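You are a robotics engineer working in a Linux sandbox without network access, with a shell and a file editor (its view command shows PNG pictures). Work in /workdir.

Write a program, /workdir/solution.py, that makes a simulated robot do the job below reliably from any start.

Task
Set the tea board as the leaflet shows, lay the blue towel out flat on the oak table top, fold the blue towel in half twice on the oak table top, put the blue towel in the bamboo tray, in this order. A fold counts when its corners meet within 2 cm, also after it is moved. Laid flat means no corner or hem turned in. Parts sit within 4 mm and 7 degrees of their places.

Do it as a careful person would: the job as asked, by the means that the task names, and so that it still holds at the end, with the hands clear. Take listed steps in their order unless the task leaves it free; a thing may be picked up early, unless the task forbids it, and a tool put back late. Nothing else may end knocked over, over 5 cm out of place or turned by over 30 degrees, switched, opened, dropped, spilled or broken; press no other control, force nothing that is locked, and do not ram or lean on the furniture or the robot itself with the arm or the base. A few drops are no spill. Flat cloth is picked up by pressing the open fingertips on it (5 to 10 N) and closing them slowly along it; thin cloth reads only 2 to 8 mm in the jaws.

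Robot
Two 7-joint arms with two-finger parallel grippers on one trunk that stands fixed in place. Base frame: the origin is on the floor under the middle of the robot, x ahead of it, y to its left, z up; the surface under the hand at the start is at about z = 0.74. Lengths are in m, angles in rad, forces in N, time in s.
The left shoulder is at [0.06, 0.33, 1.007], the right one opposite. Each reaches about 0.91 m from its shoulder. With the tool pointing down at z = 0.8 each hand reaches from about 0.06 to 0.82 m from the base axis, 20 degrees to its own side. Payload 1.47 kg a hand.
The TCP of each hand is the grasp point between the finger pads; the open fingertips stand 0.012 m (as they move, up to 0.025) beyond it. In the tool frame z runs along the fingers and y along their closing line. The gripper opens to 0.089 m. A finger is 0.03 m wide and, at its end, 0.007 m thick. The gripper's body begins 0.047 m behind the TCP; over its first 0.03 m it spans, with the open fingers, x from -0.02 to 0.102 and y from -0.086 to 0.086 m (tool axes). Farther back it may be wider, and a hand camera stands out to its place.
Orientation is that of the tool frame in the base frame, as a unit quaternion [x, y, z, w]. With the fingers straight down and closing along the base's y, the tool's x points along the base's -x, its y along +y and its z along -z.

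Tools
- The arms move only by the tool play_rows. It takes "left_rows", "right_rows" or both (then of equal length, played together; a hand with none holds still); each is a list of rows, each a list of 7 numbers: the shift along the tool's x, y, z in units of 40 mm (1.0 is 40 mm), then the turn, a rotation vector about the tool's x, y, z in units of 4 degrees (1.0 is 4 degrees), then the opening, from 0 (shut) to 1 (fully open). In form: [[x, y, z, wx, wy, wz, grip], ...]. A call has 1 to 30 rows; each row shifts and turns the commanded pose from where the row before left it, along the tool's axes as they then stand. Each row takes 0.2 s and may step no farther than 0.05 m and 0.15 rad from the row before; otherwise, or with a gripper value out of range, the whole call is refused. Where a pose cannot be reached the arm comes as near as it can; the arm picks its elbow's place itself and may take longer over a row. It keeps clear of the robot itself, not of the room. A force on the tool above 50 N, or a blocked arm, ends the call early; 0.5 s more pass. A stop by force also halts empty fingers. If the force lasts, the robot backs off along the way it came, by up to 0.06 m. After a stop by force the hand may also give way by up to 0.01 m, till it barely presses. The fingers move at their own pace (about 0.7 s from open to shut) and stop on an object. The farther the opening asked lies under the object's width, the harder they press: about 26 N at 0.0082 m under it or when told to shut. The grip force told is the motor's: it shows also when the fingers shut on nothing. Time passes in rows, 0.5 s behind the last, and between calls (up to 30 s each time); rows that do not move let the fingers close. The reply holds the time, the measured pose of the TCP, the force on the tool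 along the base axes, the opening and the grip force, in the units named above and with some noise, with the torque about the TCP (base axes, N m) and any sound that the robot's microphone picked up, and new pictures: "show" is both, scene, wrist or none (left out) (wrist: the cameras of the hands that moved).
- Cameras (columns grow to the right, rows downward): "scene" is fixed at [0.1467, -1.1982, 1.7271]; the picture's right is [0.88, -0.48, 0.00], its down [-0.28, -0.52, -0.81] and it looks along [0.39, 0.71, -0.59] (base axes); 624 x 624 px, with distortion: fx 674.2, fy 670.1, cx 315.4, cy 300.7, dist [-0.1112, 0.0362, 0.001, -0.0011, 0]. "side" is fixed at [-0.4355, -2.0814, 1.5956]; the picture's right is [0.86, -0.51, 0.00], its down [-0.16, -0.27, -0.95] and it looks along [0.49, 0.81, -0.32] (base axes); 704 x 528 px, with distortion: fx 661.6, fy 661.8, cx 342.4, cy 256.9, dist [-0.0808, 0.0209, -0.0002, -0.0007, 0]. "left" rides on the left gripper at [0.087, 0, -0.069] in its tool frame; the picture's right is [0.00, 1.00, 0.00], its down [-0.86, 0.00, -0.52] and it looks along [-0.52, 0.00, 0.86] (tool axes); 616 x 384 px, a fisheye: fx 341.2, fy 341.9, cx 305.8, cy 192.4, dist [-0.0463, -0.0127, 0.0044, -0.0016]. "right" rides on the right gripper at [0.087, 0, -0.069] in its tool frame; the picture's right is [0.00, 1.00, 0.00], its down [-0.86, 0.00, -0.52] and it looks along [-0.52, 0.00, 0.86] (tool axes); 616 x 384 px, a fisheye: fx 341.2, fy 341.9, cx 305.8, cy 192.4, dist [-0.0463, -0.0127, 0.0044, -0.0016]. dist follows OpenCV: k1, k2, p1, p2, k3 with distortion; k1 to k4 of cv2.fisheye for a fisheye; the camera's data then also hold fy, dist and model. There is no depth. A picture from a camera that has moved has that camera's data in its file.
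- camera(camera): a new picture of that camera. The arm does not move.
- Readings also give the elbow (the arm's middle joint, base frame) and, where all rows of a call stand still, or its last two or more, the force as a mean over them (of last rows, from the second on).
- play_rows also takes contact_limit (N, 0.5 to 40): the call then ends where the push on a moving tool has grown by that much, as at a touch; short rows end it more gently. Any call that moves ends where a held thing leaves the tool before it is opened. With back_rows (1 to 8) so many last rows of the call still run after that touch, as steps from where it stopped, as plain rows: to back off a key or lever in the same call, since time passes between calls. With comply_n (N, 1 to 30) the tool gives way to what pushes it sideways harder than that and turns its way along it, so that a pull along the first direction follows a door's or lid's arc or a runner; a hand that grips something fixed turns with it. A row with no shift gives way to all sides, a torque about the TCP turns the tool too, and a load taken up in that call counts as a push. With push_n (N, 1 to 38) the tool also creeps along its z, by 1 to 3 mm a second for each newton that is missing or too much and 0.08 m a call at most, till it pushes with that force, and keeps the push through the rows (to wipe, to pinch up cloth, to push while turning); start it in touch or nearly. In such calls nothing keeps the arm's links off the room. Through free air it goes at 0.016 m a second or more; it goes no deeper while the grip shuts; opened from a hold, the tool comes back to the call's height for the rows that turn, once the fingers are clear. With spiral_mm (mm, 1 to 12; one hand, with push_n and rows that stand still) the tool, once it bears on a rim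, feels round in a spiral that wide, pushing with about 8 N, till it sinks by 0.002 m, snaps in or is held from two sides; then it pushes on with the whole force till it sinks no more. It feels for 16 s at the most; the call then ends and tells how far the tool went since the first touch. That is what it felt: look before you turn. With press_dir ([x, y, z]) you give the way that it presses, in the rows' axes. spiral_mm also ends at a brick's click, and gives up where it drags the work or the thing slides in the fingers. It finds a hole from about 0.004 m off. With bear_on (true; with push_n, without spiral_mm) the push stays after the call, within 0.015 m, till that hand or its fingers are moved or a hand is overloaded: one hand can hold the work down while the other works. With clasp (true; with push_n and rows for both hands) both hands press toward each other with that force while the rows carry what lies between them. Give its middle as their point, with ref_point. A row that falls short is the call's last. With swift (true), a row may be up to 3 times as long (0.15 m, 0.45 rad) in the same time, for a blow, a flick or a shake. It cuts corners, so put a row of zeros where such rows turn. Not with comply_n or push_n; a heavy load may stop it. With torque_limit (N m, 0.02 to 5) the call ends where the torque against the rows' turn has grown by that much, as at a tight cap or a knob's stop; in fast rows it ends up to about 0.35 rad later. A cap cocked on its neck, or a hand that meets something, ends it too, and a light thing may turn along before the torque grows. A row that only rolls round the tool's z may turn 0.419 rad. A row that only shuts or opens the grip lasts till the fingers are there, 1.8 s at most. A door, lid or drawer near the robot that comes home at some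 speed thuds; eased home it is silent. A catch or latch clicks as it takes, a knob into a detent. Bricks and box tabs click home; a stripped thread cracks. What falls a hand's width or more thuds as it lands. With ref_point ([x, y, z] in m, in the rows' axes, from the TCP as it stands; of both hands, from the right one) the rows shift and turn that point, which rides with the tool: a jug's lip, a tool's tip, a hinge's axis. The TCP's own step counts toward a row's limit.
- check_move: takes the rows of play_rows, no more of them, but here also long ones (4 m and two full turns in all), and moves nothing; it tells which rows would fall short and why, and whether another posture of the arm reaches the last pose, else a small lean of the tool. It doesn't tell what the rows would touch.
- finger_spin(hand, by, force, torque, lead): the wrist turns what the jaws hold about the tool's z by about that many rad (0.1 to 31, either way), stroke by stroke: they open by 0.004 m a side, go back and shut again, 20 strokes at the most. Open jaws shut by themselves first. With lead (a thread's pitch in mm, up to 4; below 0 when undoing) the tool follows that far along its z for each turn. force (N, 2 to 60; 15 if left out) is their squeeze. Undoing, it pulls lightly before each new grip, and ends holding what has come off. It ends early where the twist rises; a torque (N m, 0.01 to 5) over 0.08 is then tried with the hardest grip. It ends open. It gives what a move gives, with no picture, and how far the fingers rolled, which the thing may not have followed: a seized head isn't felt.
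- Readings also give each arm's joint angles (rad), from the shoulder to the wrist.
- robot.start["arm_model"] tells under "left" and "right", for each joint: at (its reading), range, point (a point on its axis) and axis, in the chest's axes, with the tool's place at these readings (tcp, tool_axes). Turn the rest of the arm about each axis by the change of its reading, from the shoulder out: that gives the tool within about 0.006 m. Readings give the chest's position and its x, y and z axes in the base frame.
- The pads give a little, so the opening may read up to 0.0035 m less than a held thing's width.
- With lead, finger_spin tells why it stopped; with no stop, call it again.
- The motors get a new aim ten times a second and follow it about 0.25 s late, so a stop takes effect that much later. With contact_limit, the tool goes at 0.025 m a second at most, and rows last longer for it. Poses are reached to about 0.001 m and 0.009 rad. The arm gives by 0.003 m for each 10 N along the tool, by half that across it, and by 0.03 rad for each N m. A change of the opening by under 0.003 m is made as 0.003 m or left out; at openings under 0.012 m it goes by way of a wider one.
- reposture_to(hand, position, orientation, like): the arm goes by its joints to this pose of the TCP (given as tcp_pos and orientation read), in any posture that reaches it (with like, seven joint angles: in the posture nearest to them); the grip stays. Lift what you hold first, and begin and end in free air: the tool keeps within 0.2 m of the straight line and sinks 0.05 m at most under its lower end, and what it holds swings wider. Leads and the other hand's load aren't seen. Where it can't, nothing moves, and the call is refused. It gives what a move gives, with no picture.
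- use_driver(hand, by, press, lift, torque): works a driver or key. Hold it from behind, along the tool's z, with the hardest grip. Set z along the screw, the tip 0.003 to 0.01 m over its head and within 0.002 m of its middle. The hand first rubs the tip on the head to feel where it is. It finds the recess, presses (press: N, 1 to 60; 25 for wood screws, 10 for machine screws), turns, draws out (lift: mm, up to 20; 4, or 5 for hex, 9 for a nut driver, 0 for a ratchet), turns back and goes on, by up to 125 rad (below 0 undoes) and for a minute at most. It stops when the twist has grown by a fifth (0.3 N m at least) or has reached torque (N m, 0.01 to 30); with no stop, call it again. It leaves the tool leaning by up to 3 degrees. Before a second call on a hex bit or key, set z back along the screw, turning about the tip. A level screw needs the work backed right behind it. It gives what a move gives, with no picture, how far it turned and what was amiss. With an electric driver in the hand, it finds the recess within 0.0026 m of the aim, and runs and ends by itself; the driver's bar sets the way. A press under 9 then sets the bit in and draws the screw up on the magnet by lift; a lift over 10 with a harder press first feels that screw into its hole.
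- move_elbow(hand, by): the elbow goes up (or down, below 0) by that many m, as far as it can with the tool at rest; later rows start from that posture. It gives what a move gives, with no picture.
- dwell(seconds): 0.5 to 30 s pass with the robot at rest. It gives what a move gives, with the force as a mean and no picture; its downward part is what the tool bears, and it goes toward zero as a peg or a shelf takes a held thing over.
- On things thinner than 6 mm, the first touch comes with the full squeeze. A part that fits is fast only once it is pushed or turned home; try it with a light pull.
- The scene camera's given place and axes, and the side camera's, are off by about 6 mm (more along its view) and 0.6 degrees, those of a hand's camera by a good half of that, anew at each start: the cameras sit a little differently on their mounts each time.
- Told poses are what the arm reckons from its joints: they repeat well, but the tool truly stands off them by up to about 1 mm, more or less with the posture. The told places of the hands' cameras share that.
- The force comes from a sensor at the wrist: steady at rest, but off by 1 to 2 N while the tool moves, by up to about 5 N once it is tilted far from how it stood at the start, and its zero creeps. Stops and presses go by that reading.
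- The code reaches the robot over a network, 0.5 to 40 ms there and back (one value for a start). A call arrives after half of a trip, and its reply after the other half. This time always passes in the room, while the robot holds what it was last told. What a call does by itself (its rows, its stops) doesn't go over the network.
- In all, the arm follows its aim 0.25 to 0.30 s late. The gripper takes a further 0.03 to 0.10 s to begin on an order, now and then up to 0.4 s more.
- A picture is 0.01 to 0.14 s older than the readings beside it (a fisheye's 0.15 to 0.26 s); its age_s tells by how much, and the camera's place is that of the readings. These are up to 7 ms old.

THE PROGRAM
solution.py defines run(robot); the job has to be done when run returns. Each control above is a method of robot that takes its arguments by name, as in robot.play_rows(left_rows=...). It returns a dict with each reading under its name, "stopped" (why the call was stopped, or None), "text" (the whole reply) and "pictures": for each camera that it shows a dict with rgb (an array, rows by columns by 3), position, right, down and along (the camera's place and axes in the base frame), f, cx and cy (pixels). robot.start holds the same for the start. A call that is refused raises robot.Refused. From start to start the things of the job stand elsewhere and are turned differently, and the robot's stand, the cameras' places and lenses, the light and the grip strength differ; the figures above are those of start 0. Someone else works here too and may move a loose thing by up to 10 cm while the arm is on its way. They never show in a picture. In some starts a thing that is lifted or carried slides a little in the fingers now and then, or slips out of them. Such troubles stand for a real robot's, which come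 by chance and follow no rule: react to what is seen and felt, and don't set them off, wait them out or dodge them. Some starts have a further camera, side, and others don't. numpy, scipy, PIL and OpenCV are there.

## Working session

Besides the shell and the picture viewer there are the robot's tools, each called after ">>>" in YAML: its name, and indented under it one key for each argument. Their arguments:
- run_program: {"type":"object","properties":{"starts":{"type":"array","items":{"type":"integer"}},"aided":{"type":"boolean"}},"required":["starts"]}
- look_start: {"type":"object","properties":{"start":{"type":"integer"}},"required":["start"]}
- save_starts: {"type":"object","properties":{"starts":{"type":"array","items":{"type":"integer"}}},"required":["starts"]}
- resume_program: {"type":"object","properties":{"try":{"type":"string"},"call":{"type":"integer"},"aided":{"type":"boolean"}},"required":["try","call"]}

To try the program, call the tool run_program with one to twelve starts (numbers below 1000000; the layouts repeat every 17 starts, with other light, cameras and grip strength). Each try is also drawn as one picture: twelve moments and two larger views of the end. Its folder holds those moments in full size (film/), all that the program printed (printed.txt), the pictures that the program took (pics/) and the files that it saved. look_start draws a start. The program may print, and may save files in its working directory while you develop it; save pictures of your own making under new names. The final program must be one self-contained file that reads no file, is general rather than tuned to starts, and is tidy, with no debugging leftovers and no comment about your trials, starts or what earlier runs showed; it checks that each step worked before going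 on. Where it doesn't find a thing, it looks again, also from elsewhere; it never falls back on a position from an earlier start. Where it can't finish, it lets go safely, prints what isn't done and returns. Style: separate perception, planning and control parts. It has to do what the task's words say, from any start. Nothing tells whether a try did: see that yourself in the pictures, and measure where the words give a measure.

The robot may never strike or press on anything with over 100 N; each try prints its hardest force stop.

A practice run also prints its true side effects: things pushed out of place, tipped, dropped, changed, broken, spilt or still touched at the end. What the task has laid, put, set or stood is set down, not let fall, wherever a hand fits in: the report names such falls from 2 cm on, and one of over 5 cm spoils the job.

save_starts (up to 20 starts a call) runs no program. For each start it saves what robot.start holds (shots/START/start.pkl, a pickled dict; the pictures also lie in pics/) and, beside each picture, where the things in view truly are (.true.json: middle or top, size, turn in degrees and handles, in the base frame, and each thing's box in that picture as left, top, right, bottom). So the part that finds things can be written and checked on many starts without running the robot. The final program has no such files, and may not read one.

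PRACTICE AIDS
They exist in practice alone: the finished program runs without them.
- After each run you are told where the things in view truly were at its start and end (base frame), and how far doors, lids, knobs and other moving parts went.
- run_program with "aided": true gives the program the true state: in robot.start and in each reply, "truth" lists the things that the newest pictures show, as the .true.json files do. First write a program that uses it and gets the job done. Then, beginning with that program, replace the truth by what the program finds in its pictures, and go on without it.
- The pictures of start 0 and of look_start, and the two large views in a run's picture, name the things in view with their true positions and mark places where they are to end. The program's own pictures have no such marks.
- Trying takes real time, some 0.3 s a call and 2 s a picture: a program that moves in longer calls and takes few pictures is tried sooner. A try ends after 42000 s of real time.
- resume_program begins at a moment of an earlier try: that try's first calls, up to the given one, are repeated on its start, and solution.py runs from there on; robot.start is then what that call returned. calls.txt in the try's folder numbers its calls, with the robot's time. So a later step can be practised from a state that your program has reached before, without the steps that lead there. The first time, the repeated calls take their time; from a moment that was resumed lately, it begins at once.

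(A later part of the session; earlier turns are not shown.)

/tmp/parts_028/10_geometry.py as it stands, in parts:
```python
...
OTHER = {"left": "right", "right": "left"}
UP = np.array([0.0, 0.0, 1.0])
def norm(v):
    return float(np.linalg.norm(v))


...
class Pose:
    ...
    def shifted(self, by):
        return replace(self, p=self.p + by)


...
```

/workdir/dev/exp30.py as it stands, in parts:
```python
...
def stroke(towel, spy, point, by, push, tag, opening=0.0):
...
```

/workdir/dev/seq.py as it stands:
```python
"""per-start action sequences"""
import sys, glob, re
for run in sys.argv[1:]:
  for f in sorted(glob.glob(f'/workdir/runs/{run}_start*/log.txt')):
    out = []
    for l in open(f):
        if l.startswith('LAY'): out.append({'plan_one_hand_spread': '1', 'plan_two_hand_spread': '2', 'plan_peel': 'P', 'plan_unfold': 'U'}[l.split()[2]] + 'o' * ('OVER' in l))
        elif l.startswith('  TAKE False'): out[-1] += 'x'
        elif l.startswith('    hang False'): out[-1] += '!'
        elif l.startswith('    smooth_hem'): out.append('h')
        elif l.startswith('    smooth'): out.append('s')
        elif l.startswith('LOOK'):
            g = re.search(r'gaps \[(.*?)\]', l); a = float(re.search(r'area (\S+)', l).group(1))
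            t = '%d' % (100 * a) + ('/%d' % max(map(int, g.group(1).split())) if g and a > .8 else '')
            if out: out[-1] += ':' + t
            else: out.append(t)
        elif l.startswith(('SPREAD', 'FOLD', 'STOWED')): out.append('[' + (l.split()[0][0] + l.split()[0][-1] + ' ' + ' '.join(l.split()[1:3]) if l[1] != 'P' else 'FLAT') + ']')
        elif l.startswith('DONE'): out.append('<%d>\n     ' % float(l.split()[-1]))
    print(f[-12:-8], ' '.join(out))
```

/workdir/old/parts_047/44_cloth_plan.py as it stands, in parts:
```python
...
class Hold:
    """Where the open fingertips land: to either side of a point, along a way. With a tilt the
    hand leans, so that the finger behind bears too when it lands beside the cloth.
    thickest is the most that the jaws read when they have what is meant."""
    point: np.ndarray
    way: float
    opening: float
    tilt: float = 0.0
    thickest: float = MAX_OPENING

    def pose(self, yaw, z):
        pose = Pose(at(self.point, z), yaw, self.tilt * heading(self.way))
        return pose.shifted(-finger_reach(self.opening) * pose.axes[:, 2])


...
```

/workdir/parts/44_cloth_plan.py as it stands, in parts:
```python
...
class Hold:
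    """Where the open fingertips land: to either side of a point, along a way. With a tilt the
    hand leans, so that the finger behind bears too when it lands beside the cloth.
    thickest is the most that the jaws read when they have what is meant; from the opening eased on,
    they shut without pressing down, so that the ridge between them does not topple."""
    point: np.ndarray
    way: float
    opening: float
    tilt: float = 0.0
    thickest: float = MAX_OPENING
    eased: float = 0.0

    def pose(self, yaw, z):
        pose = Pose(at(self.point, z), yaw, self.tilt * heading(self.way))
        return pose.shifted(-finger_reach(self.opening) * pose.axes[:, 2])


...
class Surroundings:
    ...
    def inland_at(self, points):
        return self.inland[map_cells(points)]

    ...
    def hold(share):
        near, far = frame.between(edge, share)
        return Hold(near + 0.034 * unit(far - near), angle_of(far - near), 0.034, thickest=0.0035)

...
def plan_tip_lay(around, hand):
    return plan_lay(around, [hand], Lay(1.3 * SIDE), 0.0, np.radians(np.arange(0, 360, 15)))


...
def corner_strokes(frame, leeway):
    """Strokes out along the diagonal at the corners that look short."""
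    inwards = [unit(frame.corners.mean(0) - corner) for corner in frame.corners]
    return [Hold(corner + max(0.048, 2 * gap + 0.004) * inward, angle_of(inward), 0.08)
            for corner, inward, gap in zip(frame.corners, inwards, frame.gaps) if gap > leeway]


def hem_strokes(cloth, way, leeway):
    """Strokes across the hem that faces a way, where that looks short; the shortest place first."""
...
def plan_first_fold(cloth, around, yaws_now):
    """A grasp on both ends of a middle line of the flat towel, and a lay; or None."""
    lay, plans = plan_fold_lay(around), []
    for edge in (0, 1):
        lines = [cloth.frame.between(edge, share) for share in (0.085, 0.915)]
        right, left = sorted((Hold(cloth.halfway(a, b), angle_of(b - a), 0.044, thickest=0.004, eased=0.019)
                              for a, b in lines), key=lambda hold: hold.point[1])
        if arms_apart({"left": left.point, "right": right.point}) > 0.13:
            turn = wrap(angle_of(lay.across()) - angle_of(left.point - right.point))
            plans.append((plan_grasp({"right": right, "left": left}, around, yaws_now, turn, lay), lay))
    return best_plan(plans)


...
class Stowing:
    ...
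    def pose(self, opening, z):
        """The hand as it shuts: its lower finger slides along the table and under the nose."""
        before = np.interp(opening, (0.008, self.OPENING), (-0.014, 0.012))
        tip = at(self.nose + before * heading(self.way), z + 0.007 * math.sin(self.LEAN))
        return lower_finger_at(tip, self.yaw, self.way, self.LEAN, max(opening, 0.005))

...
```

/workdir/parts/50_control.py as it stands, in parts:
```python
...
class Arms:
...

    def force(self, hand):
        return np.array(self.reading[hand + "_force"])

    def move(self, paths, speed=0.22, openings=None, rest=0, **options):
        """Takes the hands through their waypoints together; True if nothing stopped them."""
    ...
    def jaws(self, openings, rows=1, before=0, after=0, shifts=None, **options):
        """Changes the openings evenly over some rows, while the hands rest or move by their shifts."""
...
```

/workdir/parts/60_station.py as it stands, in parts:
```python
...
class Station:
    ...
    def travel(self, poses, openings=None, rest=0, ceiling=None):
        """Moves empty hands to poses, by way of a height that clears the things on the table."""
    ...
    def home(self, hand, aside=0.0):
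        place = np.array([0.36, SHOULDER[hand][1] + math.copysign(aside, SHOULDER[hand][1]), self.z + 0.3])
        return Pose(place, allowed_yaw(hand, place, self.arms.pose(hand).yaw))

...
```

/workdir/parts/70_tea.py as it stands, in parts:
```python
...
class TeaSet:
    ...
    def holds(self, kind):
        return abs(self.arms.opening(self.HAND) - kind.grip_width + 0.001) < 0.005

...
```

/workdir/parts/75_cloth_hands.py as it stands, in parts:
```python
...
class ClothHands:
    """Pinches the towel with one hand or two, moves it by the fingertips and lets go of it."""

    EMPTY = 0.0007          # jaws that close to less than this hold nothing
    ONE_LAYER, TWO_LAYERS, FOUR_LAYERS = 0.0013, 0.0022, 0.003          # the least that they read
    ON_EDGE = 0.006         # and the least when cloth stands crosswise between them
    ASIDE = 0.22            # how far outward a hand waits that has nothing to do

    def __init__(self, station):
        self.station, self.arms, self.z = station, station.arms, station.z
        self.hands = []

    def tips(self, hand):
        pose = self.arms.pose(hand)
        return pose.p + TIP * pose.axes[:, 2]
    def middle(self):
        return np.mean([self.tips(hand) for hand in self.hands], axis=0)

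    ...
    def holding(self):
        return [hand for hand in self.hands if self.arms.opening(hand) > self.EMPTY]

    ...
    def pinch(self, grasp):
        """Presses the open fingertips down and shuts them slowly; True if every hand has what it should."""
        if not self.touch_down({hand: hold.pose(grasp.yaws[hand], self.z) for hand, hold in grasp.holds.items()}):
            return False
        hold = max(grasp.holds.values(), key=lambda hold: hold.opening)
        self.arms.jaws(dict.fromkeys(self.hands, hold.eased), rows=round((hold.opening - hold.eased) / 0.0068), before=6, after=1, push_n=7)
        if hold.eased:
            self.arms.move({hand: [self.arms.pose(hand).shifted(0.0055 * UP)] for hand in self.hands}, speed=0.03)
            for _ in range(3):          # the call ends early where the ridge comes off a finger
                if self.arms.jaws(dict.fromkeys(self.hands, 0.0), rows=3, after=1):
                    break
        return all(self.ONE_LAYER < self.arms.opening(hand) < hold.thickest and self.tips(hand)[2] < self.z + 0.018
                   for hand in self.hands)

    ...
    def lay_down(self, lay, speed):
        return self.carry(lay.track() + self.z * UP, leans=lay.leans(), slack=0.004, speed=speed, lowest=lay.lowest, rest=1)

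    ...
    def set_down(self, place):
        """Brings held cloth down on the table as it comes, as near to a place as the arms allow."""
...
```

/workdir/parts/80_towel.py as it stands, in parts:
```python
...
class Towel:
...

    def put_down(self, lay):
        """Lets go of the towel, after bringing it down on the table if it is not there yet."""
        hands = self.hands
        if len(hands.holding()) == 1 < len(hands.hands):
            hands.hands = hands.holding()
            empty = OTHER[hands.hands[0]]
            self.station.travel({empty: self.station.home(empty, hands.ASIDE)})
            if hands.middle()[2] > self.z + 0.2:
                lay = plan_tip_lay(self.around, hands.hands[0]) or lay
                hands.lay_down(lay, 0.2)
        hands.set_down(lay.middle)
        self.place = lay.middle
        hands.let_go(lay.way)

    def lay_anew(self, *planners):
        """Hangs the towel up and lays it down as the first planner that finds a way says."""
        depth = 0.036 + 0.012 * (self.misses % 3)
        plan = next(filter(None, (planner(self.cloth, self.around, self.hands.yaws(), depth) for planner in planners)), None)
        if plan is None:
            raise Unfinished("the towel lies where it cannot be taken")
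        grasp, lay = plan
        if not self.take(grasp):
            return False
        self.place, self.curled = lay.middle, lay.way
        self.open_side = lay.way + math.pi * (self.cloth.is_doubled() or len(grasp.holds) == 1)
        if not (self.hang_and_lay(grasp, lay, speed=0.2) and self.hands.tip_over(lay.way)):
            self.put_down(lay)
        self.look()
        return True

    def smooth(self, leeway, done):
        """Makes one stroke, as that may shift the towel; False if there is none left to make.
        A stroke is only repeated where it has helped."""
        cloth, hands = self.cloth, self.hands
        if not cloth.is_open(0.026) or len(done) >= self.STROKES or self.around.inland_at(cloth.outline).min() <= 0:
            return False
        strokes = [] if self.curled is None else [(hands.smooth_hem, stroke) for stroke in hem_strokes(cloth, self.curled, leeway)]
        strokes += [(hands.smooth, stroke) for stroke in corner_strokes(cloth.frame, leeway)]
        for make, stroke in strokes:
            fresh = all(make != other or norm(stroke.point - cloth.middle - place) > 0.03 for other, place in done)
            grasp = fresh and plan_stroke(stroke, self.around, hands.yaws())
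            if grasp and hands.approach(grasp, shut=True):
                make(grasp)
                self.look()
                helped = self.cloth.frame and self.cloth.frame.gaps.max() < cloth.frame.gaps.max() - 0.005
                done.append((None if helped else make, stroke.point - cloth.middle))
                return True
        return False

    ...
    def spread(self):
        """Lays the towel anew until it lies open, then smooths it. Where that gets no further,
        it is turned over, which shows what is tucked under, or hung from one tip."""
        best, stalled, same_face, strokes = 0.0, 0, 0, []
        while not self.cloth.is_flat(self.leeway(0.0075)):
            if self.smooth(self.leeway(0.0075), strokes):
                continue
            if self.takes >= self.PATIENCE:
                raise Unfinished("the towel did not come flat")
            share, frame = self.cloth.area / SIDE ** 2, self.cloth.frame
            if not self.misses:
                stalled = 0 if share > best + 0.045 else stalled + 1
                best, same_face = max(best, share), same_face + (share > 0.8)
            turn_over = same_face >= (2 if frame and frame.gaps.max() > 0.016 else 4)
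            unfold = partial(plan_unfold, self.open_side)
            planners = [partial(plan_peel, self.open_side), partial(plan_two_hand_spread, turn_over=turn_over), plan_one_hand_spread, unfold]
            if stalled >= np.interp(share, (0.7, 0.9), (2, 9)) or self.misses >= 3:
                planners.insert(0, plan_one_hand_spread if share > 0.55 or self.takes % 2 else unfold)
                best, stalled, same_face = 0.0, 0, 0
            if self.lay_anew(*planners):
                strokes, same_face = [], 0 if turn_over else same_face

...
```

```bash
cd /workdir; python3 dev/stk.py 047 | cut -c1-200
```

```text
2256 2 w145 l154 D15.7 (  5   9  1) ( -1  10  2) (  1  -0 13) ( -1   6 12) | D13.9 (  5   9  1) ( -1  10  1) ( -0  -2  8) ( -3   6  9) | 3.7 4.3 3.8 3.6 3.4
2256 3 w146 l152 D11.6 (  4   6  6) ( -0   4  7) ( -0  -1 15) ( -1   8 16) | D11.5 (  5   6  6) (  1   5  7) (  1  -1 15) ( -1   9 15) | 3.4 4.1 4.0 3.8 3.4
2256 2 w147 l150 D16.2 ( -0   3 10) (  4   6  1) ( -3   8  1) (  1  -5  8) | D13.5 (  1   3  7) (  5   5  1) ( -2   7  1) (  0  -5  4) | 3.4 4.5 4.0 4.0 3.5
2256 3 w148 l145 D10.2 ( -0   1 14) (  4  -2  6) ( -0  -3  7) (  1  -9 12) | D10.1 (  1   1 13) (  4  -3  6) (  1  -3  7) (  2  -9 12) | 3.2 4.4 4.3 4.1 3.6
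2292 2 w145 l149 D19.0 ( -1   1  1) ( -3  16  2) (  2  -0 11) ( -2   4 12) | D18.1 ( -1   1  1) ( -2  17  2) ( -1  -0  8) ( -3   5  8) | 3.1 4.1 3.7 3.7 3.6
2292 3 w146 l158 D29.3 (  0  -2  6) ( -1  10  7) (  5  -1 18) ( -2  25 17) | D28.1 (  1  -2  6) (  0  10  7) (  5  -1 17) ( -2  24 16) | 3.2 3.8 3.1 2.7 2.4
2292 2 w146 l155 D32.2 ( -1  13  1) (  2   3  1) ( -0  10 12) ( 30   6  1) | D32.0 ( -1  12  1) (  2  -1  1) ( -1  10  8) ( 30   6  1) | 3.6 3.4 3.0 3.0 2.6
2310 2 w149 l151 D23.9 ( 10  -1 14) (  5  16  1) (  2  15  2) (  6  -4 14) | D24.4 (  9  -4 10) (  6  16  1) (  3  15  2) (  6  -7  9) | 3.1 3.7 2.7 1.8 1.4
2310 3 w147 l149 D13.9 (  4  -1 19) (  3   3  6) (  1   1  7) (  2  -4 18) | D13.6 (  4  -1 18) (  4   3  6) (  2   1  7) (  3  -5 17) | 2.3 3.7 3.5 3.3 3.4
2328 2 w145 l148 D13.7 (  2   7  1) ( -1  11  2) ( -1  -0  9) (  1  -0 10) | D14.0 (  3   5  1) ( -0  10  2) (  0  -1  8) (  2  -2  9) | 3.1 4.1 3.6 3.4 3.5
2328 3 w147 l151 D 8.2 ( -2   4  6) ( -2   6  8) ( -2  -0 12) (  0   4 14) | D 8.3 ( -1   4  6) ( -2   5  7) ( -1  -0 12) (  1   3 14) | 2.8 4.1 3.8 3.7 3.4
2328 2 w143 l149 D16.4 ( -2  -3 10) (  2  -0 14) ( -2  12  7) ( -0  13  8) | D16.2 ( -2  -4  8) ( -0  -1 11) ( -2  11  5) ( -1  12  7) | 3.2 3.9 3.7 3.3 3.1
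2328 3 w144 l150 D 7.3 ( -1  -3 14) (  1   0 15) ( -2   3 10) ( -1   2 12) | D 6.7 ( -1  -3 13) (  2   0 14) ( -1   3 10) ( -0   2 11) | 2.9 3.9 4.1 3.5 3.3
2346 2 w146 l152 D21.4 (  5  17  1) ( -1  21  1) (  2  -0  4) (  0   7 10) | D23.2 (  5  17  1) ( -1  21  2) (  2  -2  2) (  0   5  7) | 3.1 3.3 2.8 2.2 1.5
2346 3 w149 l151 D13.6 (  1  10  6) ( -2  13  7) (  2   1 14) (  1  10 16) | D12.7 (  3   9  6) (  0  12  7) (  4   0 12) (  2   9 15) | 3.2 3.7 3.2 2.9 2.6
2400 2 w143 l154 D19.7 (  1  19  3) ( -0  16  8) (  0   1 11) (  9   8  9) | D17.2 (  1  17  1) ( -1  15  6) ( -2   1  7) (  5   7  7) | 2.7 3.4 2.8 2.6 2.1
2400 3 w145 l151 D11.3 (  2   7  6) (  1   4 12) (  2  -1 14) (  7   5 14) | D10.7 (  3   7  6) (  2   4 12) (  2  -1 13) (  7   6 14) | 2.6 3.6 3.3 3.1 2.8
2419 2 w147 l152 D15.0 (  0   7  1) (  4  11  3) (  5  -1 12) (  9  13 10) | D14.5 (  0   7  1) (  3  11  3) (  4  -1 11) (  6  11 10) | 3.4 4.1 3.6 3.3 2.7
2419 3 w143 l153 D13.6 ( -5   6  6) ( -3   8  8) ( -1  -1 17) (  1   9 17) | D12.8 ( -4   6  6) ( -2   8  8) ( -0  -1 16) (  2  10 16) | 3.3 4.5 4.0 3.5 3.2
2438 2 w147 l152 D23.3 (  9  -3  8) (  6  19  1) ( -1  15  1) (  3  -0 10) | D23.7 (  9  -5  6) (  6  18  1) ( -2  14  1) (  3  -3  7) | 3.3 3.7 2.8 2.2 1.5
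2438 3 w145 l152 D14.8 (  2   1 19) (  1   8  6) ( -4   4  7) ( -0   1 19) | D13.2 (  3   1 18) (  2   6  6) ( -3   4  7) ( -0  -0 17) | 3.1 3.9 3.6 3.7 3.4
```

```bash
cd /workdir; cp -r parts old/parts_049; python3 - <<'E'
import re
def sub(path, a, b):
    s = open(path).read(); assert s.count(a) == 1, (path, a, s.count(a)); open(path, 'w').write(s.replace(a, b))
P = 'parts/'
sub(P+'50_control.py', '''    def force(self, hand):
''', '''    def squeeze(self, hand):
        return self.reading[hand + "_finger_force"]

    def force(self, hand):
''')
sub(P+'75_cloth_hands.py', '''        hold = max(grasp.holds.values(), key=lambda hold: hold.opening)
        self.arms.jaws(dict.fromkeys(self.hands, hold.eased), rows=round((hold.opening - hold.eased) / 0.0068), before=6, after=1, push_n=7)
        if hold.eased:
            self.arms.move({hand: [self.arms.pose(hand).shifted(0.0055 * UP)] for hand in self.hands}, speed=0.03)
            for _ in range(3):          # the call ends early where the ridge comes off a finger
                if self.arms.jaws(dict.fromkeys(self.hands, 0.0), rows=3, after=1):
                    break
''', '''        hold = max(grasp.holds.values(), key=lambda hold: hold.opening)
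        self.arms.jaws(dict.fromkeys(self.hands, 0.0), rows=round(hold.opening / 0.0068), before=6, after=1, push_n=7)
        for rise in (0.0055, 0.002, 0.0):           # fingers that drag on the table may not shut until they are eased
            if min(map(self.arms.squeeze, self.hands)) < self.FIRM:
                self.arms.move({hand: [self.arms.pose(hand).shifted(rise * UP)] for hand in self.hands}, speed=0.03, rest=2)
''')
sub(P+'75_cloth_hands.py', '''    ASIDE = 0.22 ''', '''    FIRM = 14.0             # the squeeze of jaws that have come to their end
    ASIDE = 0.22 ''')
sub(P+'44_cloth_plan.py', '''    thickest is the most that the jaws read when they have what is meant; from the opening eased on,
    they shut without pressing down, so that the ridge between them does not topple."""''', '''    thickest is the most that the jaws read when they have what is meant."""''')
sub(P+'44_cloth_plan.py', '''    eased: float = 0.0
''', '')
sub(P+'44_cloth_plan.py', '''0.044, thickest=0.004, eased=0.019)''', '''0.044, thickest=0.0045)''')
sub(P+'80_towel.py', '''    def put_down(self, lay):
        """Lets go of the towel, after bringing it down on the table if it is not there yet."""
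        hands = self.hands
        if len(hands.holding()) == 1 < len(hands.hands):
            hands.hands = hands.holding()
            empty = OTHER[hands.hands[0]]
            self.station.travel({empty: self.station.home(empty, hands.ASIDE)})
            if hands.middle()[2] > self.z + 0.2:
                lay = plan_tip_lay(self.around, hands.hands[0]) or lay
                hands.lay_down(lay, 0.2)
        hands.set_down(lay.middle)
''', '''    def put_down(self, grasp, lay):
        """Lets go of the towel, after bringing it down on the table if it is not there yet.
        A hand that is left alone with it lays it down by itself, or puts it back if it has only begun to lift it."""
        hands, place = self.hands, lay.middle
        if len(hands.holding()) == 1 < len(hands.hands):
            hand, = hands.hands = hands.holding()
            self.station.travel({OTHER[hand]: self.station.home(OTHER[hand], hands.ASIDE)})
            if hands.middle()[2] > self.z + 0.2:
                lay = plan_tip_lay(self.around, hand) or lay
                hands.lay_down(lay, 0.2)
                place = lay.middle
            elif norm(hands.middle()[:2] - grasp.holds[hand].point) < 0.08:
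                place = grasp.holds[hand].point
        hands.set_down(place)
''')
s = open(P+'80_towel.py').read(); s = s.replace('self.put_down(lay)', 'self.put_down(grasp, lay)'); open(P+'80_towel.py', 'w').write(s)
sub(P+'80_towel.py', '''        strokes = [] if self.curled is None else [(hands.smooth_hem, stroke) for stroke in hem_strokes(cloth, self.curled, leeway)]
        strokes += [(hands.smooth, stroke) for stroke in corner_strokes(cloth.frame, leeway)]
''', '''        strokes = [(hands.smooth, stroke) for stroke in corner_strokes(cloth.frame, leeway)]
        if self.curled is not None and [make for make, _ in done].count(hands.smooth_hem) < 2:
            strokes[:0] = [(hands.smooth_hem, stroke) for stroke in hem_strokes(cloth, self.curled, leeway)
                           if self.around.inland_at(stroke.point) > 0.04]
''')
sub(P+'80_towel.py', '''        """Lays the towel anew until it lies open, then smooths it. Where that gets no further,
        it is turned over, which shows what is tucked under, or hung from one tip."""''', '''        """Lays the towel anew until it lies open, then smooths it. Where that gets no further, it is
        drawn over the table's edge, turned over, which shows what is tucked under, or hung from one tip."""''')
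sub(P+'80_towel.py', '''            turn_over = same_face >= (2 if frame and frame.gaps.max() > 0.016 else 4)
''', '''            turn_over = same_face >= (3 if frame and frame.gaps.max() > 0.022 else 5)
''')
sub(P+'80_towel.py', '''            if stalled >= np.interp''', '''            if share > 0.9 and frame and not turn_over and (same_face >= 2 or frame.gaps.max() > 0.011):
                planners.insert(0, plan_combing)
            if stalled >= np.interp''')
E
sed -i "s/'plan_unfold': 'U'}/'plan_unfold': 'U', 'plan_combing': 'C'}/" dev/seq.py; cat dev/mock.py; cat parts/60_station.py; grep -n "def map_cells" -A6 parts/*.py
```

```text
"""Kinematic stand-in for the robot with a drawn table; catches Python errors. usage: mock.py START [state]"""
import sys, os, pickle, json, shutil, numpy as np, cv2
from scipy.spatial.transform import Rotation
S = int(sys.argv[1]); d = f'/tmp/mock_start{S}'; shutil.rmtree(d, ignore_errors=True); os.makedirs(d + '/pics'); os.chdir(d)
G = {}; exec(compile(open('/workdir/solution.py').read(), 'solution.py', 'exec'), G)
sys.path.insert(0, '/workdir/dev')
import glob
truth = []
for f in glob.glob(f'/workdir/shots/{S}/pics/*.true.json'):
    for t in json.load(open(f))['things']:
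        if not any(o['name'] == t['name'] and o.get('centre') == t.get('centre') for o in truth): truth.append(t)
tw = [t for t in truth if t['name'] == 'blue towel'][0]; cx, cy, _ = [t for t in truth if t['name'] == 'oak table top'][0]['top']
SHAPES = [[(0, .18), (-.1, -.05), (0, -.18), (.03, 0)], [(0, .18), (-.1, -.05), (0, -.18), (.1, -.05)], [(-.146, .146), (-.146, -.146), (.146, -.146), (.146, .146)]]
LAYS = []
_lay = G['ClothHands'].lay_down
def lay_down(self, lay, speed):
    assert len(LAYS) < 8
    LAYS.append(lay); return _lay(self, lay, speed)
G['ClothHands'].lay_down = lay_down
class R:
    class Refused(Exception): pass
    def __init__(s):
        s.start = pickle.load(open(f'/workdir/shots/{S}/start.pkl', 'rb')); s.start['truth'] = truth; s.r = dict(s.start); s.n = 0; s.stage = -1; s.shut = False; s.next()
        s.r['stopped'] = None; s.r['text'] = ''
    def next(s):
        s.stage += 1 + (s.stage == 4); m = np.array([cx - .15, cy + .09])
        sq = np.array(SHAPES[2])
        if os.environ.get("STAGE") and s.stage == 0: s.stage = int(os.environ["STAGE"])
        if s.stage == 0: s.poly = m + np.array([(0, .12), (-.08, 0.04), (-.06, -.03), (0, -.08), (.06, -.03), (.08, .04)]); C = [m, m, m, s.poly[0]]
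        elif s.stage == 1: s.poly = m + np.array([(0.0, .18), (-.1, -.08), (0, -.18), (.1, -.08)]) @ np.array([[.8, -.6], [.6, .8]]); C = [m, s.poly[2], m, s.poly[0]]
        elif s.stage == 2: s.poly = m + sq * [0.7, 1]; C = [s.poly[0], s.poly[1], m, m]
        elif s.stage == 3: s.poly = (LAYS[-1].middle + G['turned'](sq, LAYS[-1].way)) if LAYS else m + sq; C = s.poly
        elif s.stage == 4: s.poly = LAYS[-1].middle + G['turned'](sq * [.5, 1], LAYS[-1].way); C = s.poly[[0, 1, 1, 0]]
        elif s.stage == 6: s.poly = LAYS[-1].middle + G['turned'](sq * .5 + [0, -.074], LAYS[-1].way); C = s.poly[[1] * 4]
        else: s.poly = np.array([cx - .185, cy + .35]) + sq * .5; C = s.poly[[1] * 4]
        tw['own_corners'] = [[*p, 0.741] for p in np.array(C).tolist()]; tw['lies_open'] = 1.0 if s.stage == 3 else 0.5
    def play_rows(s, left_rows=None, right_rows=None, **k):
        s.r = dict(s.r)
        assert not (left_rows and right_rows) or len(left_rows) == len(right_rows)
        was = s.shut
        for h, rows in (('left', left_rows), ('right', right_rows)):
            if not rows: continue
            assert 1 <= len(rows) <= 30
            p = np.array(s.r[h + '_tcp_pos']); M = Rotation.from_quat(s.r[h + '_orientation'])
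            for r in rows:
                assert np.linalg.norm(r[:3]) * .04 <= .0501 and np.radians(np.linalg.norm(r[3:6]) * 4) <= .1501 and 0 <= r[6] <= 1, r
                p = p + M.apply(np.array(r[:3]) * .04); M = M * Rotation.from_rotvec(np.radians(np.array(r[3:6]) * 4))
                assert p[2] > 0.745, p
            s.r[h + '_tcp_pos'] = np.round(p, 4).tolist(); s.r[h + '_orientation'] = M.as_quat().tolist(); s.r[h + '_opening'] = max(0.0035, rows[-1][6] * .089); s.r[h + '_elbow'] = (G['SHOULDER'][h] + [0, 0, .3]).tolist()
            s.shut = rows[-1][6] == 0 and (s.shut or ('push_n' in k and rows[0][6] > 0) or (s.stage >= 4 and rows[0][6] > 0.3))
            st = G['arm_stretch'](h, G['Pose'].from_axes(p, M.as_matrix(), 0))
            if st > 0.64: print('STRETCH', h, p, st)
        if was and not s.shut and (LAYS or s.stage != 3): s.next()
        s.r['time'] += 0.5 + 0.2 * len(left_rows or right_rows)
        return s.r
    def reposture_to(s, hand, position, orientation, like=None):
        s.r = dict(s.r); s.r[hand + '_tcp_pos'] = position; s.r[hand + '_orientation'] = orientation; return s.r
    def move_elbow(s, **k): return s.r
    def dwell(s, **k): return s.r
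    def check_move(s, **k): return {'text': 'every row is in reach'}
    def camera(s, camera):
        pic = dict(s.start['pictures'][camera]); pic['rgb'] = np.full((384, 616, 3), (180, 140, 90), np.uint8)
        v = G['View'](pic, G['Pose'].from_axes(s.r[camera + '_tcp_pos'], Rotation.from_quat(s.r[camera + '_orientation']).as_matrix(), 0), 0.089, np.zeros(6))
        pts = np.vstack([np.linspace(a, b, 20) for a, b in zip(s.poly, np.roll(s.poly, -1, 0))])
        cv2.fillPoly(pic['rgb'], [np.round(v.project(G['at'](pts, .742))).astype(np.int32)], (50, 75, 130))
        s.n += 1; cv2.imwrite('pics/%03d_%s.png' % (s.n, camera), pic['rgb'][..., ::-1])
        return {'pictures': {camera: pic}, 'truth': truth}
def mock_tea(tea):
    b = [t for t in truth if t['name'] == 'tea board'][0]
    tea.board = B = G['Board'](G['at'](b['centre'][:2], 0.74), np.radians(b['yaw']))
    tea.placed = [G['Thing'](G['POT'], B.point(G['POT_SEAT']), 1, B.yaw + np.pi / 2)] + [G['Thing'](G['CUP'], B.point(c)) for c in G['CUP_SEATS']]
    M = G['MAP_GRID']; tea.station.table.top = (abs(M[..., 0] - cx) < .32) & (abs(M[..., 1] - cy) < .505)
    T = tea.station.table; T.add = lambda *a: None; T.top &= ~((M[..., 0] > cx + .12) & (M[..., 1] < cy)); T.seen[:] = True; T.oak, T.other = T.top * 1.0, ~T.top * 1.0
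G['MOCK_TEA'] = mock_tea
G['find_tray'] = lambda *a: G['Tray'](np.array([cx - .185, cy + .35]), 0.0, 1.0)
G['fit_tray'] = lambda *a: G['Tray'](np.array([cx - .185, cy + .35]), 0.0, 1.0)
G['run'](R()); print(''.join(l[:170].split('open 0.')[0].split('open 1.')[0].rstrip() + '\n' for l in open('log.txt') if len(sys.argv) < 3 or l.startswith(('Trace', '  File', 'FOLD', 'STOW')) or 'Error' in l or (' hang' in l and 'lay' in l)))

# ---------------------------------------------------------------- the robot at its table

class Unfinished(Exception):
    """A step that could not be done."""


class Station:
    """The arms, their cameras and what is known of the table."""

    TRAVEL = 0.2            # height over the table at which an empty hand is above everything

    def __init__(self, robot):
        self.robot = robot
        self.arms = Arms(robot)
        self.mounts = {"left": np.zeros(6), "right": np.zeros(6)}
        self.z = 0.74
        self.table = TableMap()

    def view(self, hand):
        picture = self.robot.camera(camera=hand)["pictures"][hand]
        return View(picture, self.arms.pose(hand), self.arms.opening(hand), self.mounts[hand])

    def travel(self, poses, openings=None, rest=0, ceiling=None):
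        """Moves empty hands to poses, by way of a height that clears the things on the table."""
        level = self.z + (ceiling or self.TRAVEL)
        for hand in filter(self.arms.wound_up, poses):
            self.unwind(hand)
        for _ in range(2):
            starts = {hand: self.arms.pose(hand) for hand in poses}
            far = any(norm((pose.p - starts[hand].p)[:2]) > 0.02 or abs(pose.yaw - starts[hand].yaw) > 0.2
                      for hand, pose in poses.items())
            stops = [stop for stop in (starts, poses) if far and min(pose.p[2] for pose in stop.values()) < level - 0.005]
            ways = {hand: [stop[hand].at_height(max(level, stop[hand].p[2])) for stop in stops] + [pose]
                    for hand, pose in poses.items()}
            ways = {hand: [within_reach(hand, pose) for pose in way] for hand, way in ways.items()}
            if self.arms.move(ways, speed=0.24, openings=openings, rest=rest):
                for hand in poses:
                    self.arms.raise_elbow(hand)
                return True
            for hand in poses:
                self.unwind(hand)
        return False

    def unwind(self, hand):
        """Draws an empty hand back into free air and gives its arm an easy posture there."""
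        here, home = self.arms.pose(hand), self.home(hand)
        level, out = max(here.p[2], self.z + self.TRAVEL), (here.p - SHOULDER[hand])[:2]
        if not self.arms.go(hand, within_reach(hand, here.at_height(level))) and norm(out) < 0.36:
            roomier = Pose(at(SHOULDER[hand][:2] + 0.36 * unit(out), self.arms.pose(hand).p[2] + 0.02), home.yaw)
            if self.arms.go(hand, roomier, speed=0.025, contact_limit=4):
                self.arms.go(hand, roomier.at_height(level))
        self.arms.go(hand, replace(self.arms.pose(hand), p=(here.p + home.p) / 2).at_height(home.p[2]))
        self.arms.reposture(hand, home)

    def swing_elbow_out(self, hand):
        """Close to its shoulder, a hand only gets down to the table with the elbow away from the trunk."""
        here = self.arms.pose(hand)
        if norm((here.p - SHOULDER[hand])[:2]) < NEAREST and self.arms.elbow_outward(hand) < 0.02:
            high = here.at_height(self.z + self.TRAVEL)
            if self.arms.go(hand, high) and self.arms.reposture(hand, high, swing=0.45):
                self.arms.go(hand, here, rest=2)

    def home(self, hand, aside=0.0):
        place = np.array([0.36, SHOULDER[hand][1] + math.copysign(aside, SHOULDER[hand][1]), self.z + 0.3])
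        return Pose(place, allowed_yaw(hand, place, self.arms.pose(hand).yaw))

    def look_from(self, hand, pose, opening=None, ceiling=None):
        self.travel({hand: pose}, None if opening is None else {hand: opening}, rest=2, ceiling=ceiling)
        return self.view(hand)

    def withdraw(self):
        """Sets down whatever a hand may still hold, and takes both hands clear."""
        for hand in SHOULDER:
            opening = self.arms.opening(hand)
            if opening > self.arms.grip[hand] * MAX_OPENING + 0.001:
                self.arms.go(hand, self.arms.pose(hand).at_height(self.z + 0.03), speed=0.025, contact_limit=3)
                self.arms.jaws({hand: opening + 0.02})
        self.travel({hand: self.home(hand) for hand in SHOULDER})
parts/24_table_sight.py:8:def map_cells(points):
parts/24_table_sight.py-9-    cells = np.round((np.asarray(points)[..., :2] - MAP_LOW) / MAP_STEP).astype(int)
parts/24_table_sight.py-10-    return tuple(np.moveaxis(np.clip(cells, 0, np.array(MAP_GRID.shape[:2]) - 1), -1, 0))
parts/24_table_sight.py-11-
parts/24_table_sight.py-12-
parts/24_table_sight.py-13-def biggest_patch(mask):
parts/24_table_sight.py-14-    labels, count = ndimage.label(mask)
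```

```bash
cd /workdir; cat parts/70_tea.py
```

```text
# ---------------------------------------------------------------- the job: the tea set

class TeaSet:
    """As the leaflet shows: the teapot in the big ring, with its spout to the left when seen
    from it toward the cups; then the infuser in it, the lid on that, and a cup in each small ring."""

    HAND = "right"
    LOOKOUTS = ((0.41, 0.02), (0.41, -0.36), (0.3, -0.2), (0.33, 0.1), (0.48, -0.52), (0.55, -0.15))
    FOOT_OVER_BOARD = {POT: 0.0, INFUSER: 0.028, LID: 0.059, CUP: 0.0}
    SEATED = {POT: 0.0025, INFUSER: 0.005, LID: 0.0045, CUP: 0.0025}    # a part that stops higher has landed on an edge
    TRIES = 6

    def __init__(self, station):
        self.station, self.arms = station, station.arms
        self.board = None
        self.loose, self.placed = [], []
        self.towel = np.zeros((0, 3))
        self.doubted = np.zeros(3)

    def run(self):
        for hand in SHOULDER:
            self.arms.reposture(hand, self.station.home(hand))
        self.survey(self.calibrate())
        for kind in (POT, INFUSER, LID):
            self.set_part(kind, POT_SEAT)
        for seat in sorted(CUP_SEATS, key=lambda seat: -self.board.point(seat)[0]):
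            self.set_part(CUP, seat)

    # -- finding things

    def lookout(self, index):
        place = at(self.LOOKOUTS[index], self.station.z)
        pose = looking_at(place, 0.43, allowed_yaw(self.HAND, place, 0.0), 0.42)
        return self.station.look_from(self.HAND, pose, MAX_OPENING)

    def find_board(self):
        views = []
        for index in range(len(self.LOOKOUTS)):
            views.append(self.lookout(index))
            found = [find_board(view, self.station.z, MAP_LOW, MAP_HIGH) for view in views[-2:] if index > 0]
            if any(found):
                self.board = max(filter(None, found), key=lambda board: board.quality)
                return views
        raise Unfinished("the tea board was not found")

    def calibrate(self):
        """Looks at the board from all round, to learn how the camera sits on the hand.
        Returns the views from the lookouts."""
        for _ in range(3):
            far = self.find_board()
            middle = self.board.point((0, 0))
            stands = ((allowed_yaw(self.HAND, middle, 0.0), 0.27, 0.0), (-1.57, 0.24, 0.3), (-3.14, 0.3, 0.6), (-4.6, 0.24, 0.1))
            near = [self.station.look_from(self.HAND, looking_at(middle, distance, yaw, tilt), ceiling=0.12)
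                    for yaw, distance, tilt in stands]
            mount, board = calibrate(near + far[-2:], self.board)
            if all(fit_board([view], board).quality > 0.55 for view in near):
                self.station.mounts[self.HAND], self.board = mount, board
                for view in far:
                    view.remount(mount)
                return far
        raise Unfinished("the tea board could not be measured")

    def survey(self, views=()):
        """Finds the loose parts afresh, from more places as long as some are missing."""
        views, self.loose = list(views), []
        for index in range(len(self.LOOKOUTS)):
            if index >= len(views):
                views.append(self.lookout(index))
                self.follow_board(views[index])
            self.station.table.add(views[index], self.station.z)
            self.station.table.add_under(board_points(self.board))
            self.note_parts(views[index])
            if index > 0 and not any(self.missing(kind) for kind in self.FOOT_OVER_BOARD):
                break
        self.towel = towel_points(views, self.station.z)
        self.station.table.add_under(np.vstack([self.towel] + [body_points(thing) for thing in self.loose]))
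        for pot in (thing for thing in self.loose if thing.kind is POT):
            pot.spout, _ = find_spout(views, pot.foot)

    def missing(self, kind, among=None):
        among = self.loose + self.placed if among is None else among
        return (4 if kind is CUP else 1) - sum(thing.kind is kind for thing in among)

    def note_parts(self, view):
        """Adds what the view shows to the loose parts; of two at one place, the clearer is kept."""
        surface = ndimage.binary_dilation(self.station.table.surface(), np.ones((9, 9)))
        things = list(self.loose)
        for kind in (kind for kind in self.FOOT_OVER_BOARD if self.missing(kind, self.placed)):
            for thing in find_parts(view, kind, self.station.z, MAP_LOW, MAP_HIGH, 6):
                if self.over_board(thing.foot):
                    top = view.slide_to(thing.foot + kind.height * UP, self.station.z + BOARD_TOP + kind.height)
                    thing = fit_part(view, kind, top - kind.height * UP)
                if surface[map_cells(thing.foot)]:
                    thing.quality += 0.3 * (kind is POT) - 0.3 * norm(thing.foot[:2] - view.place[:2])
                    things.append(thing)
        self.loose = []
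        for thing in sorted(things, key=lambda thing: -thing.quality):
            apart = all(norm((thing.foot - other.foot)[:2]) > 0.6 * (thing.kind.radius + other.kind.radius)
                        for other in self.loose + self.placed)
            if apart and self.missing(thing.kind):
                self.loose.append(thing)

    def over_board(self, place):
        return bool(np.all(abs(turned(place[:2] - self.board.middle[:2], -self.board.yaw)) < BOARD_SIZE / 2))

    def free_rings(self, but=None):
        """The rings that nothing hides, leaving out the one at the place but."""
        hidden = [thing.foot for thing in self.placed] + ([] if but is None else [but])
        return [ring for ring in RINGS if all(norm((self.board.point(ring[0]) - h)[:2]) > 0.02 for h in hidden)]

    def follow_board(self, view, but=None):
        """Measures the board anew, and tells if it has been moved; what stands on it has gone along."""
        rings = self.free_rings(but)
        here = fit_board([view], self.board, rings)
        found = here if here.quality > 0.45 else find_board(view, self.station.z, MAP_LOW, MAP_HIGH, rings)
        if found is None or (found is not here and found.quality < here.quality + 0.2):
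            return False
        found.yaw = self.board.yaw + wrap(found.yaw - self.board.yaw, math.pi)
        shift = max(norm(found.point(seat) - self.board.point(seat)) for seat, _, _ in RINGS)
        if norm(view.place - found.middle) > 0.3 and shift < 0.012:
            return False
        for thing in self.placed:
            local = turned(thing.foot[:2] - self.board.middle[:2], -self.board.yaw)
            thing.foot = at(found.point(local), thing.foot[2])
            thing.spout += found.yaw - self.board.yaw
        self.board = found
        return shift > 0.005

    def clutter(self, but=None):
        things = [body_points(thing) for thing in self.loose + self.placed if thing is not but]
        return np.vstack(things + [board_points(self.board), self.towel, self.station.table.backdrop(self.station.z)])

    def seat_of(self, kind, local):
        if kind in (INFUSER, LID):
            return at(self.placed[-1].foot, self.board.point(local)[2] + self.FOOT_OVER_BOARD[kind])
        return self.board.point(local)

    def hover(self, thing, yaw):
        back = 0.04 * heading(yaw) if thing.kind is POT else np.zeros(2)
        pose = Pose(thing.foot + at(-back, thing.kind.height + 0.06), yaw)
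        self.station.travel({self.HAND: pose}, {self.HAND: approach_opening(thing.kind)}, rest=2, ceiling=0.15)
        self.station.swing_elbow_out(self.HAND)
        return self.station.view(self.HAND)

    def refind(self, thing, view, least=0.45):
        """Measures a part anew, if it is still near where it was."""
        found = fit_part(view, thing.kind, thing.foot)
        if found.quality < least:
            near = find_parts(view, thing.kind, thing.foot[2], thing.foot[:2] - 0.12, thing.foot[:2] + 0.12)
            others = [other for other in self.loose + self.placed if other is not thing and other.kind is thing.kind]
            near = [t for t in near if all(norm((t.foot - other.foot)[:2]) > 0.025 for other in others)]
            found = min(near, key=lambda t: norm(t.foot - thing.foot), default=None)
        thing.quality = found.quality if found else 0.0
        if found:
            thing.foot = found.foot
        return found is not None

    def measure_pot(self, pot):
        """Tells the spout from the handle, from the side."""
        for _ in range(3):
            low, high = yaw_range(self.HAND, pot.foot)
            yaws = [yaw for yaw in wrap(pot.spout) + math.pi * np.arange(-2.5, 2) if low <= yaw <= high]
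            yaw = min(yaws, key=lambda yaw: abs(yaw - self.arms.pose(self.HAND).yaw))
            view = self.station.look_from(self.HAND, looking_at(pot.foot + 0.04 * UP, 0.22, yaw, -0.15), ceiling=0.15)
            if not self.refind(pot, view):
                return False
            pot.spout, margin = find_spout([view], pot.foot)
            if margin > 0.08 and abs(wrap(pot.spout - yaw - math.pi / 2, math.pi)) < 0.7:
                return True
        return False

    # -- moving them

    def set_part(self, kind, local):
        for _ in range(self.TRIES):
            things = [thing for thing in self.loose if thing.kind is kind]
            if things:
                thing = min(things, key=lambda thing: norm(thing.foot - self.board.point(local)))
                if self.take_and_set(thing, local):
                    self.loose.remove(thing)
                    self.placed.append(thing)
                    return
                if thing.quality > 0:
                    continue
            self.survey()
        raise Unfinished(f"the {kind.name} is not in its place")

    def take_and_set(self, thing, local):
        """One try; a part that doesn't sit is taken back to where it stood.
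        If the try fails, thing.quality tells whether the thing's place is still known."""
        kind = thing.kind
        if kind is POT and not self.measure_pot(thing):
            return False
        take, put = plan_grip(self.HAND, thing, self.seat_of(kind, local), self.board.yaw + math.pi / 2,
                              self.clutter(but=thing), self.arms.pose(self.HAND).yaw)
        before = thing.foot
        if not self.refind(thing, self.hover(thing, take)) or norm(thing.foot - before) > 0.012:
            return False
        if not self.grip(thing, take):
            return False
        origin, gap = thing.foot, self.deliver(thing, local, put)
        if gap is not None:
            self.let_go(kind)
            if self.is_seated(thing, local, sure=gap < self.SEATED[kind]):
                return True
            if not (thing.quality > 0 and self.grip(thing, self.arms.pose(self.HAND).yaw)):
                return False
        if self.holds(kind) and self.carry(thing, origin, take):
            self.lower(holding(kind, origin, take))
        self.let_go(kind)
        thing.quality = 0.0
        return False

    def has_gone(self, thing):
        """A last look from just over a part. What it doubts twice at the same place is there after all."""
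        last = fit_part(self.station.view(self.HAND), thing.kind, thing.foot)
        if (last.quality > 0.3 and norm(last.foot - thing.foot) < 0.003) or norm(thing.foot - self.doubted) < 0.003:
            return False
        self.doubted = thing.foot
        return True

    def grip(self, thing, yaw):
        kind = thing.kind
        pose = holding(kind, thing.foot, yaw)
        over = pose.shifted(UP * (kind.height - kind.grip_height + 0.004))
        if self.arms.go(self.HAND, over.at_height(self.arms.pose(self.HAND).p[2]), over, rest=2, speed=0.15):
            if self.has_gone(thing):
                return False
            self.arms.go(self.HAND, pose, speed=0.025, contact_limit=7)
        if norm(self.arms.pose(self.HAND).p - pose.p) < 0.004:
            self.arms.jaws({self.HAND: max(0.0, kind.grip_width - 0.012)})
            if self.holds(kind):
                return True
        self.let_go(kind)
        return False

    def holds(self, kind):
        return abs(self.arms.opening(self.HAND) - kind.grip_width + 0.001) < 0.005

    def deliver(self, thing, local, yaw):
        """Carries a held part to its seat, also if that has moved, and lowers it there.
        Returns how far above the seat it stopped, or None."""
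        kind, start = thing.kind, self.arms.pose(self.HAND)
        spout_offset, in_hand = thing.spout - start.yaw, start.p[2] - thing.foot[2]
        for _ in range(3):
            if kind is POT:
                yaw += wrap(self.board.yaw + math.pi / 2 - spout_offset - yaw)
            if not self.carry(thing, self.seat_of(kind, local), yaw):
                return None
            if self.follow_board(self.station.view(self.HAND), but=thing.foot):
                continue
            thing.foot, thing.spout = self.seat_of(kind, local), yaw + spout_offset
            fingers_on_pot = 0.008 if kind is INFUSER else 0.0
            gap = self.feel_into_seat(kind, Pose(thing.foot + (in_hand + fingers_on_pot) * UP, yaw))
            return gap if self.holds(kind) else None
        return None

    def carry(self, thing, seat, yaw):
        """Brings a held part to just over a seat; False if it did not get there."""
        kind, start = thing.kind, self.arms.pose(self.HAND)
        clutter, in_hand = self.clutter(but=thing), holding(kind, np.zeros(3), yaw).p
        radius = 0.08 if kind is POT else max(kind.radius, kind.grip_width / 2 + 0.013) + 0.007
        end = seat + (0.052 if kind is INFUSER else 0.024) * UP
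        way = plan_carry(start.p - in_hand, end, radius, clutter, self.station.table.surface())
        lengths = np.cumsum([1e-6] + [norm((b - a)[:2]) + 1e-6 for a, b in zip(way, way[1:])])
        poses = [holding(kind, foot, start.yaw + share * (yaw - start.yaw))
                 for foot, share in zip(way, (lengths - lengths[0]) / (lengths[-1] - lengths[0]))]
        poses = keep_clear(poses, kind.grip_width, clutter) + [holding(kind, end, yaw)]
        arrived = self.arms.go(self.HAND, *poses, speed=0.16, rest=2)
        thing.foot = self.arms.pose(self.HAND).p - in_hand
        return arrived and self.holds(kind)

    def lower(self, goal, over=0.0):
        """Lowers the hand until its load touches; returns how far above the goal that was."""
        here = self.arms.pose(self.HAND)
        over = goal.at_height(max(here.p[2], goal.p[2] + over))
        self.arms.go(self.HAND, here.at_height(over.p[2]), over, rest=1, speed=0.05)
        self.arms.go(self.HAND, goal.shifted(-0.005 * UP), speed=0.015, contact_limit=3)
        return self.arms.pose(self.HAND).p[2] - goal.p[2]

    def feel_into_seat(self, kind, goal):
        """Lowers a part; if it lands on an edge, tries a little to each side."""
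        tries = [(self.lower(goal), goal)]
        for side in spokes(4):
            if tries[-1][0] < self.SEATED[kind]:
                break
            beside = goal.shifted(at(0.0016 * side, 0.0))
            tries.append((self.lower(beside, tries[-1][0] + 0.002), beside))
        gap, best = min(tries, key=lambda tried: tried[0])
        return gap if best is tries[-1][1] else self.lower(best, tries[-1][0] + 0.002)

    def let_go(self, kind):
        self.arms.jaws({self.HAND: approach_opening(kind)})
        here = self.arms.pose(self.HAND)
        self.arms.go(self.HAND, here.shifted(UP * (kind.height - kind.grip_height + 0.01)), speed=0.1)

    def is_seated(self, thing, local, sure):
        """Looks at a part that was set down; unless it was felt to sit, it has to be right in the middle,
        and clear to see. The lid never is, as it is of the pot's colour."""
        view = self.hover(thing, self.arms.pose(self.HAND).yaw)
        self.follow_board(view, but=thing.foot)
        seat = self.seat_of(thing.kind, local)
        if not self.refind(thing, view, 0.25 if sure or thing.kind is LID else 0.45):
            return False
        miss, upright = norm((thing.foot - seat)[:2]), thing.kind is not CUP or thing.quality > 0.6
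        return miss < 0.004 and upright if sure else miss < 0.002 and (thing.quality > 0.8 or thing.kind is LID)
```

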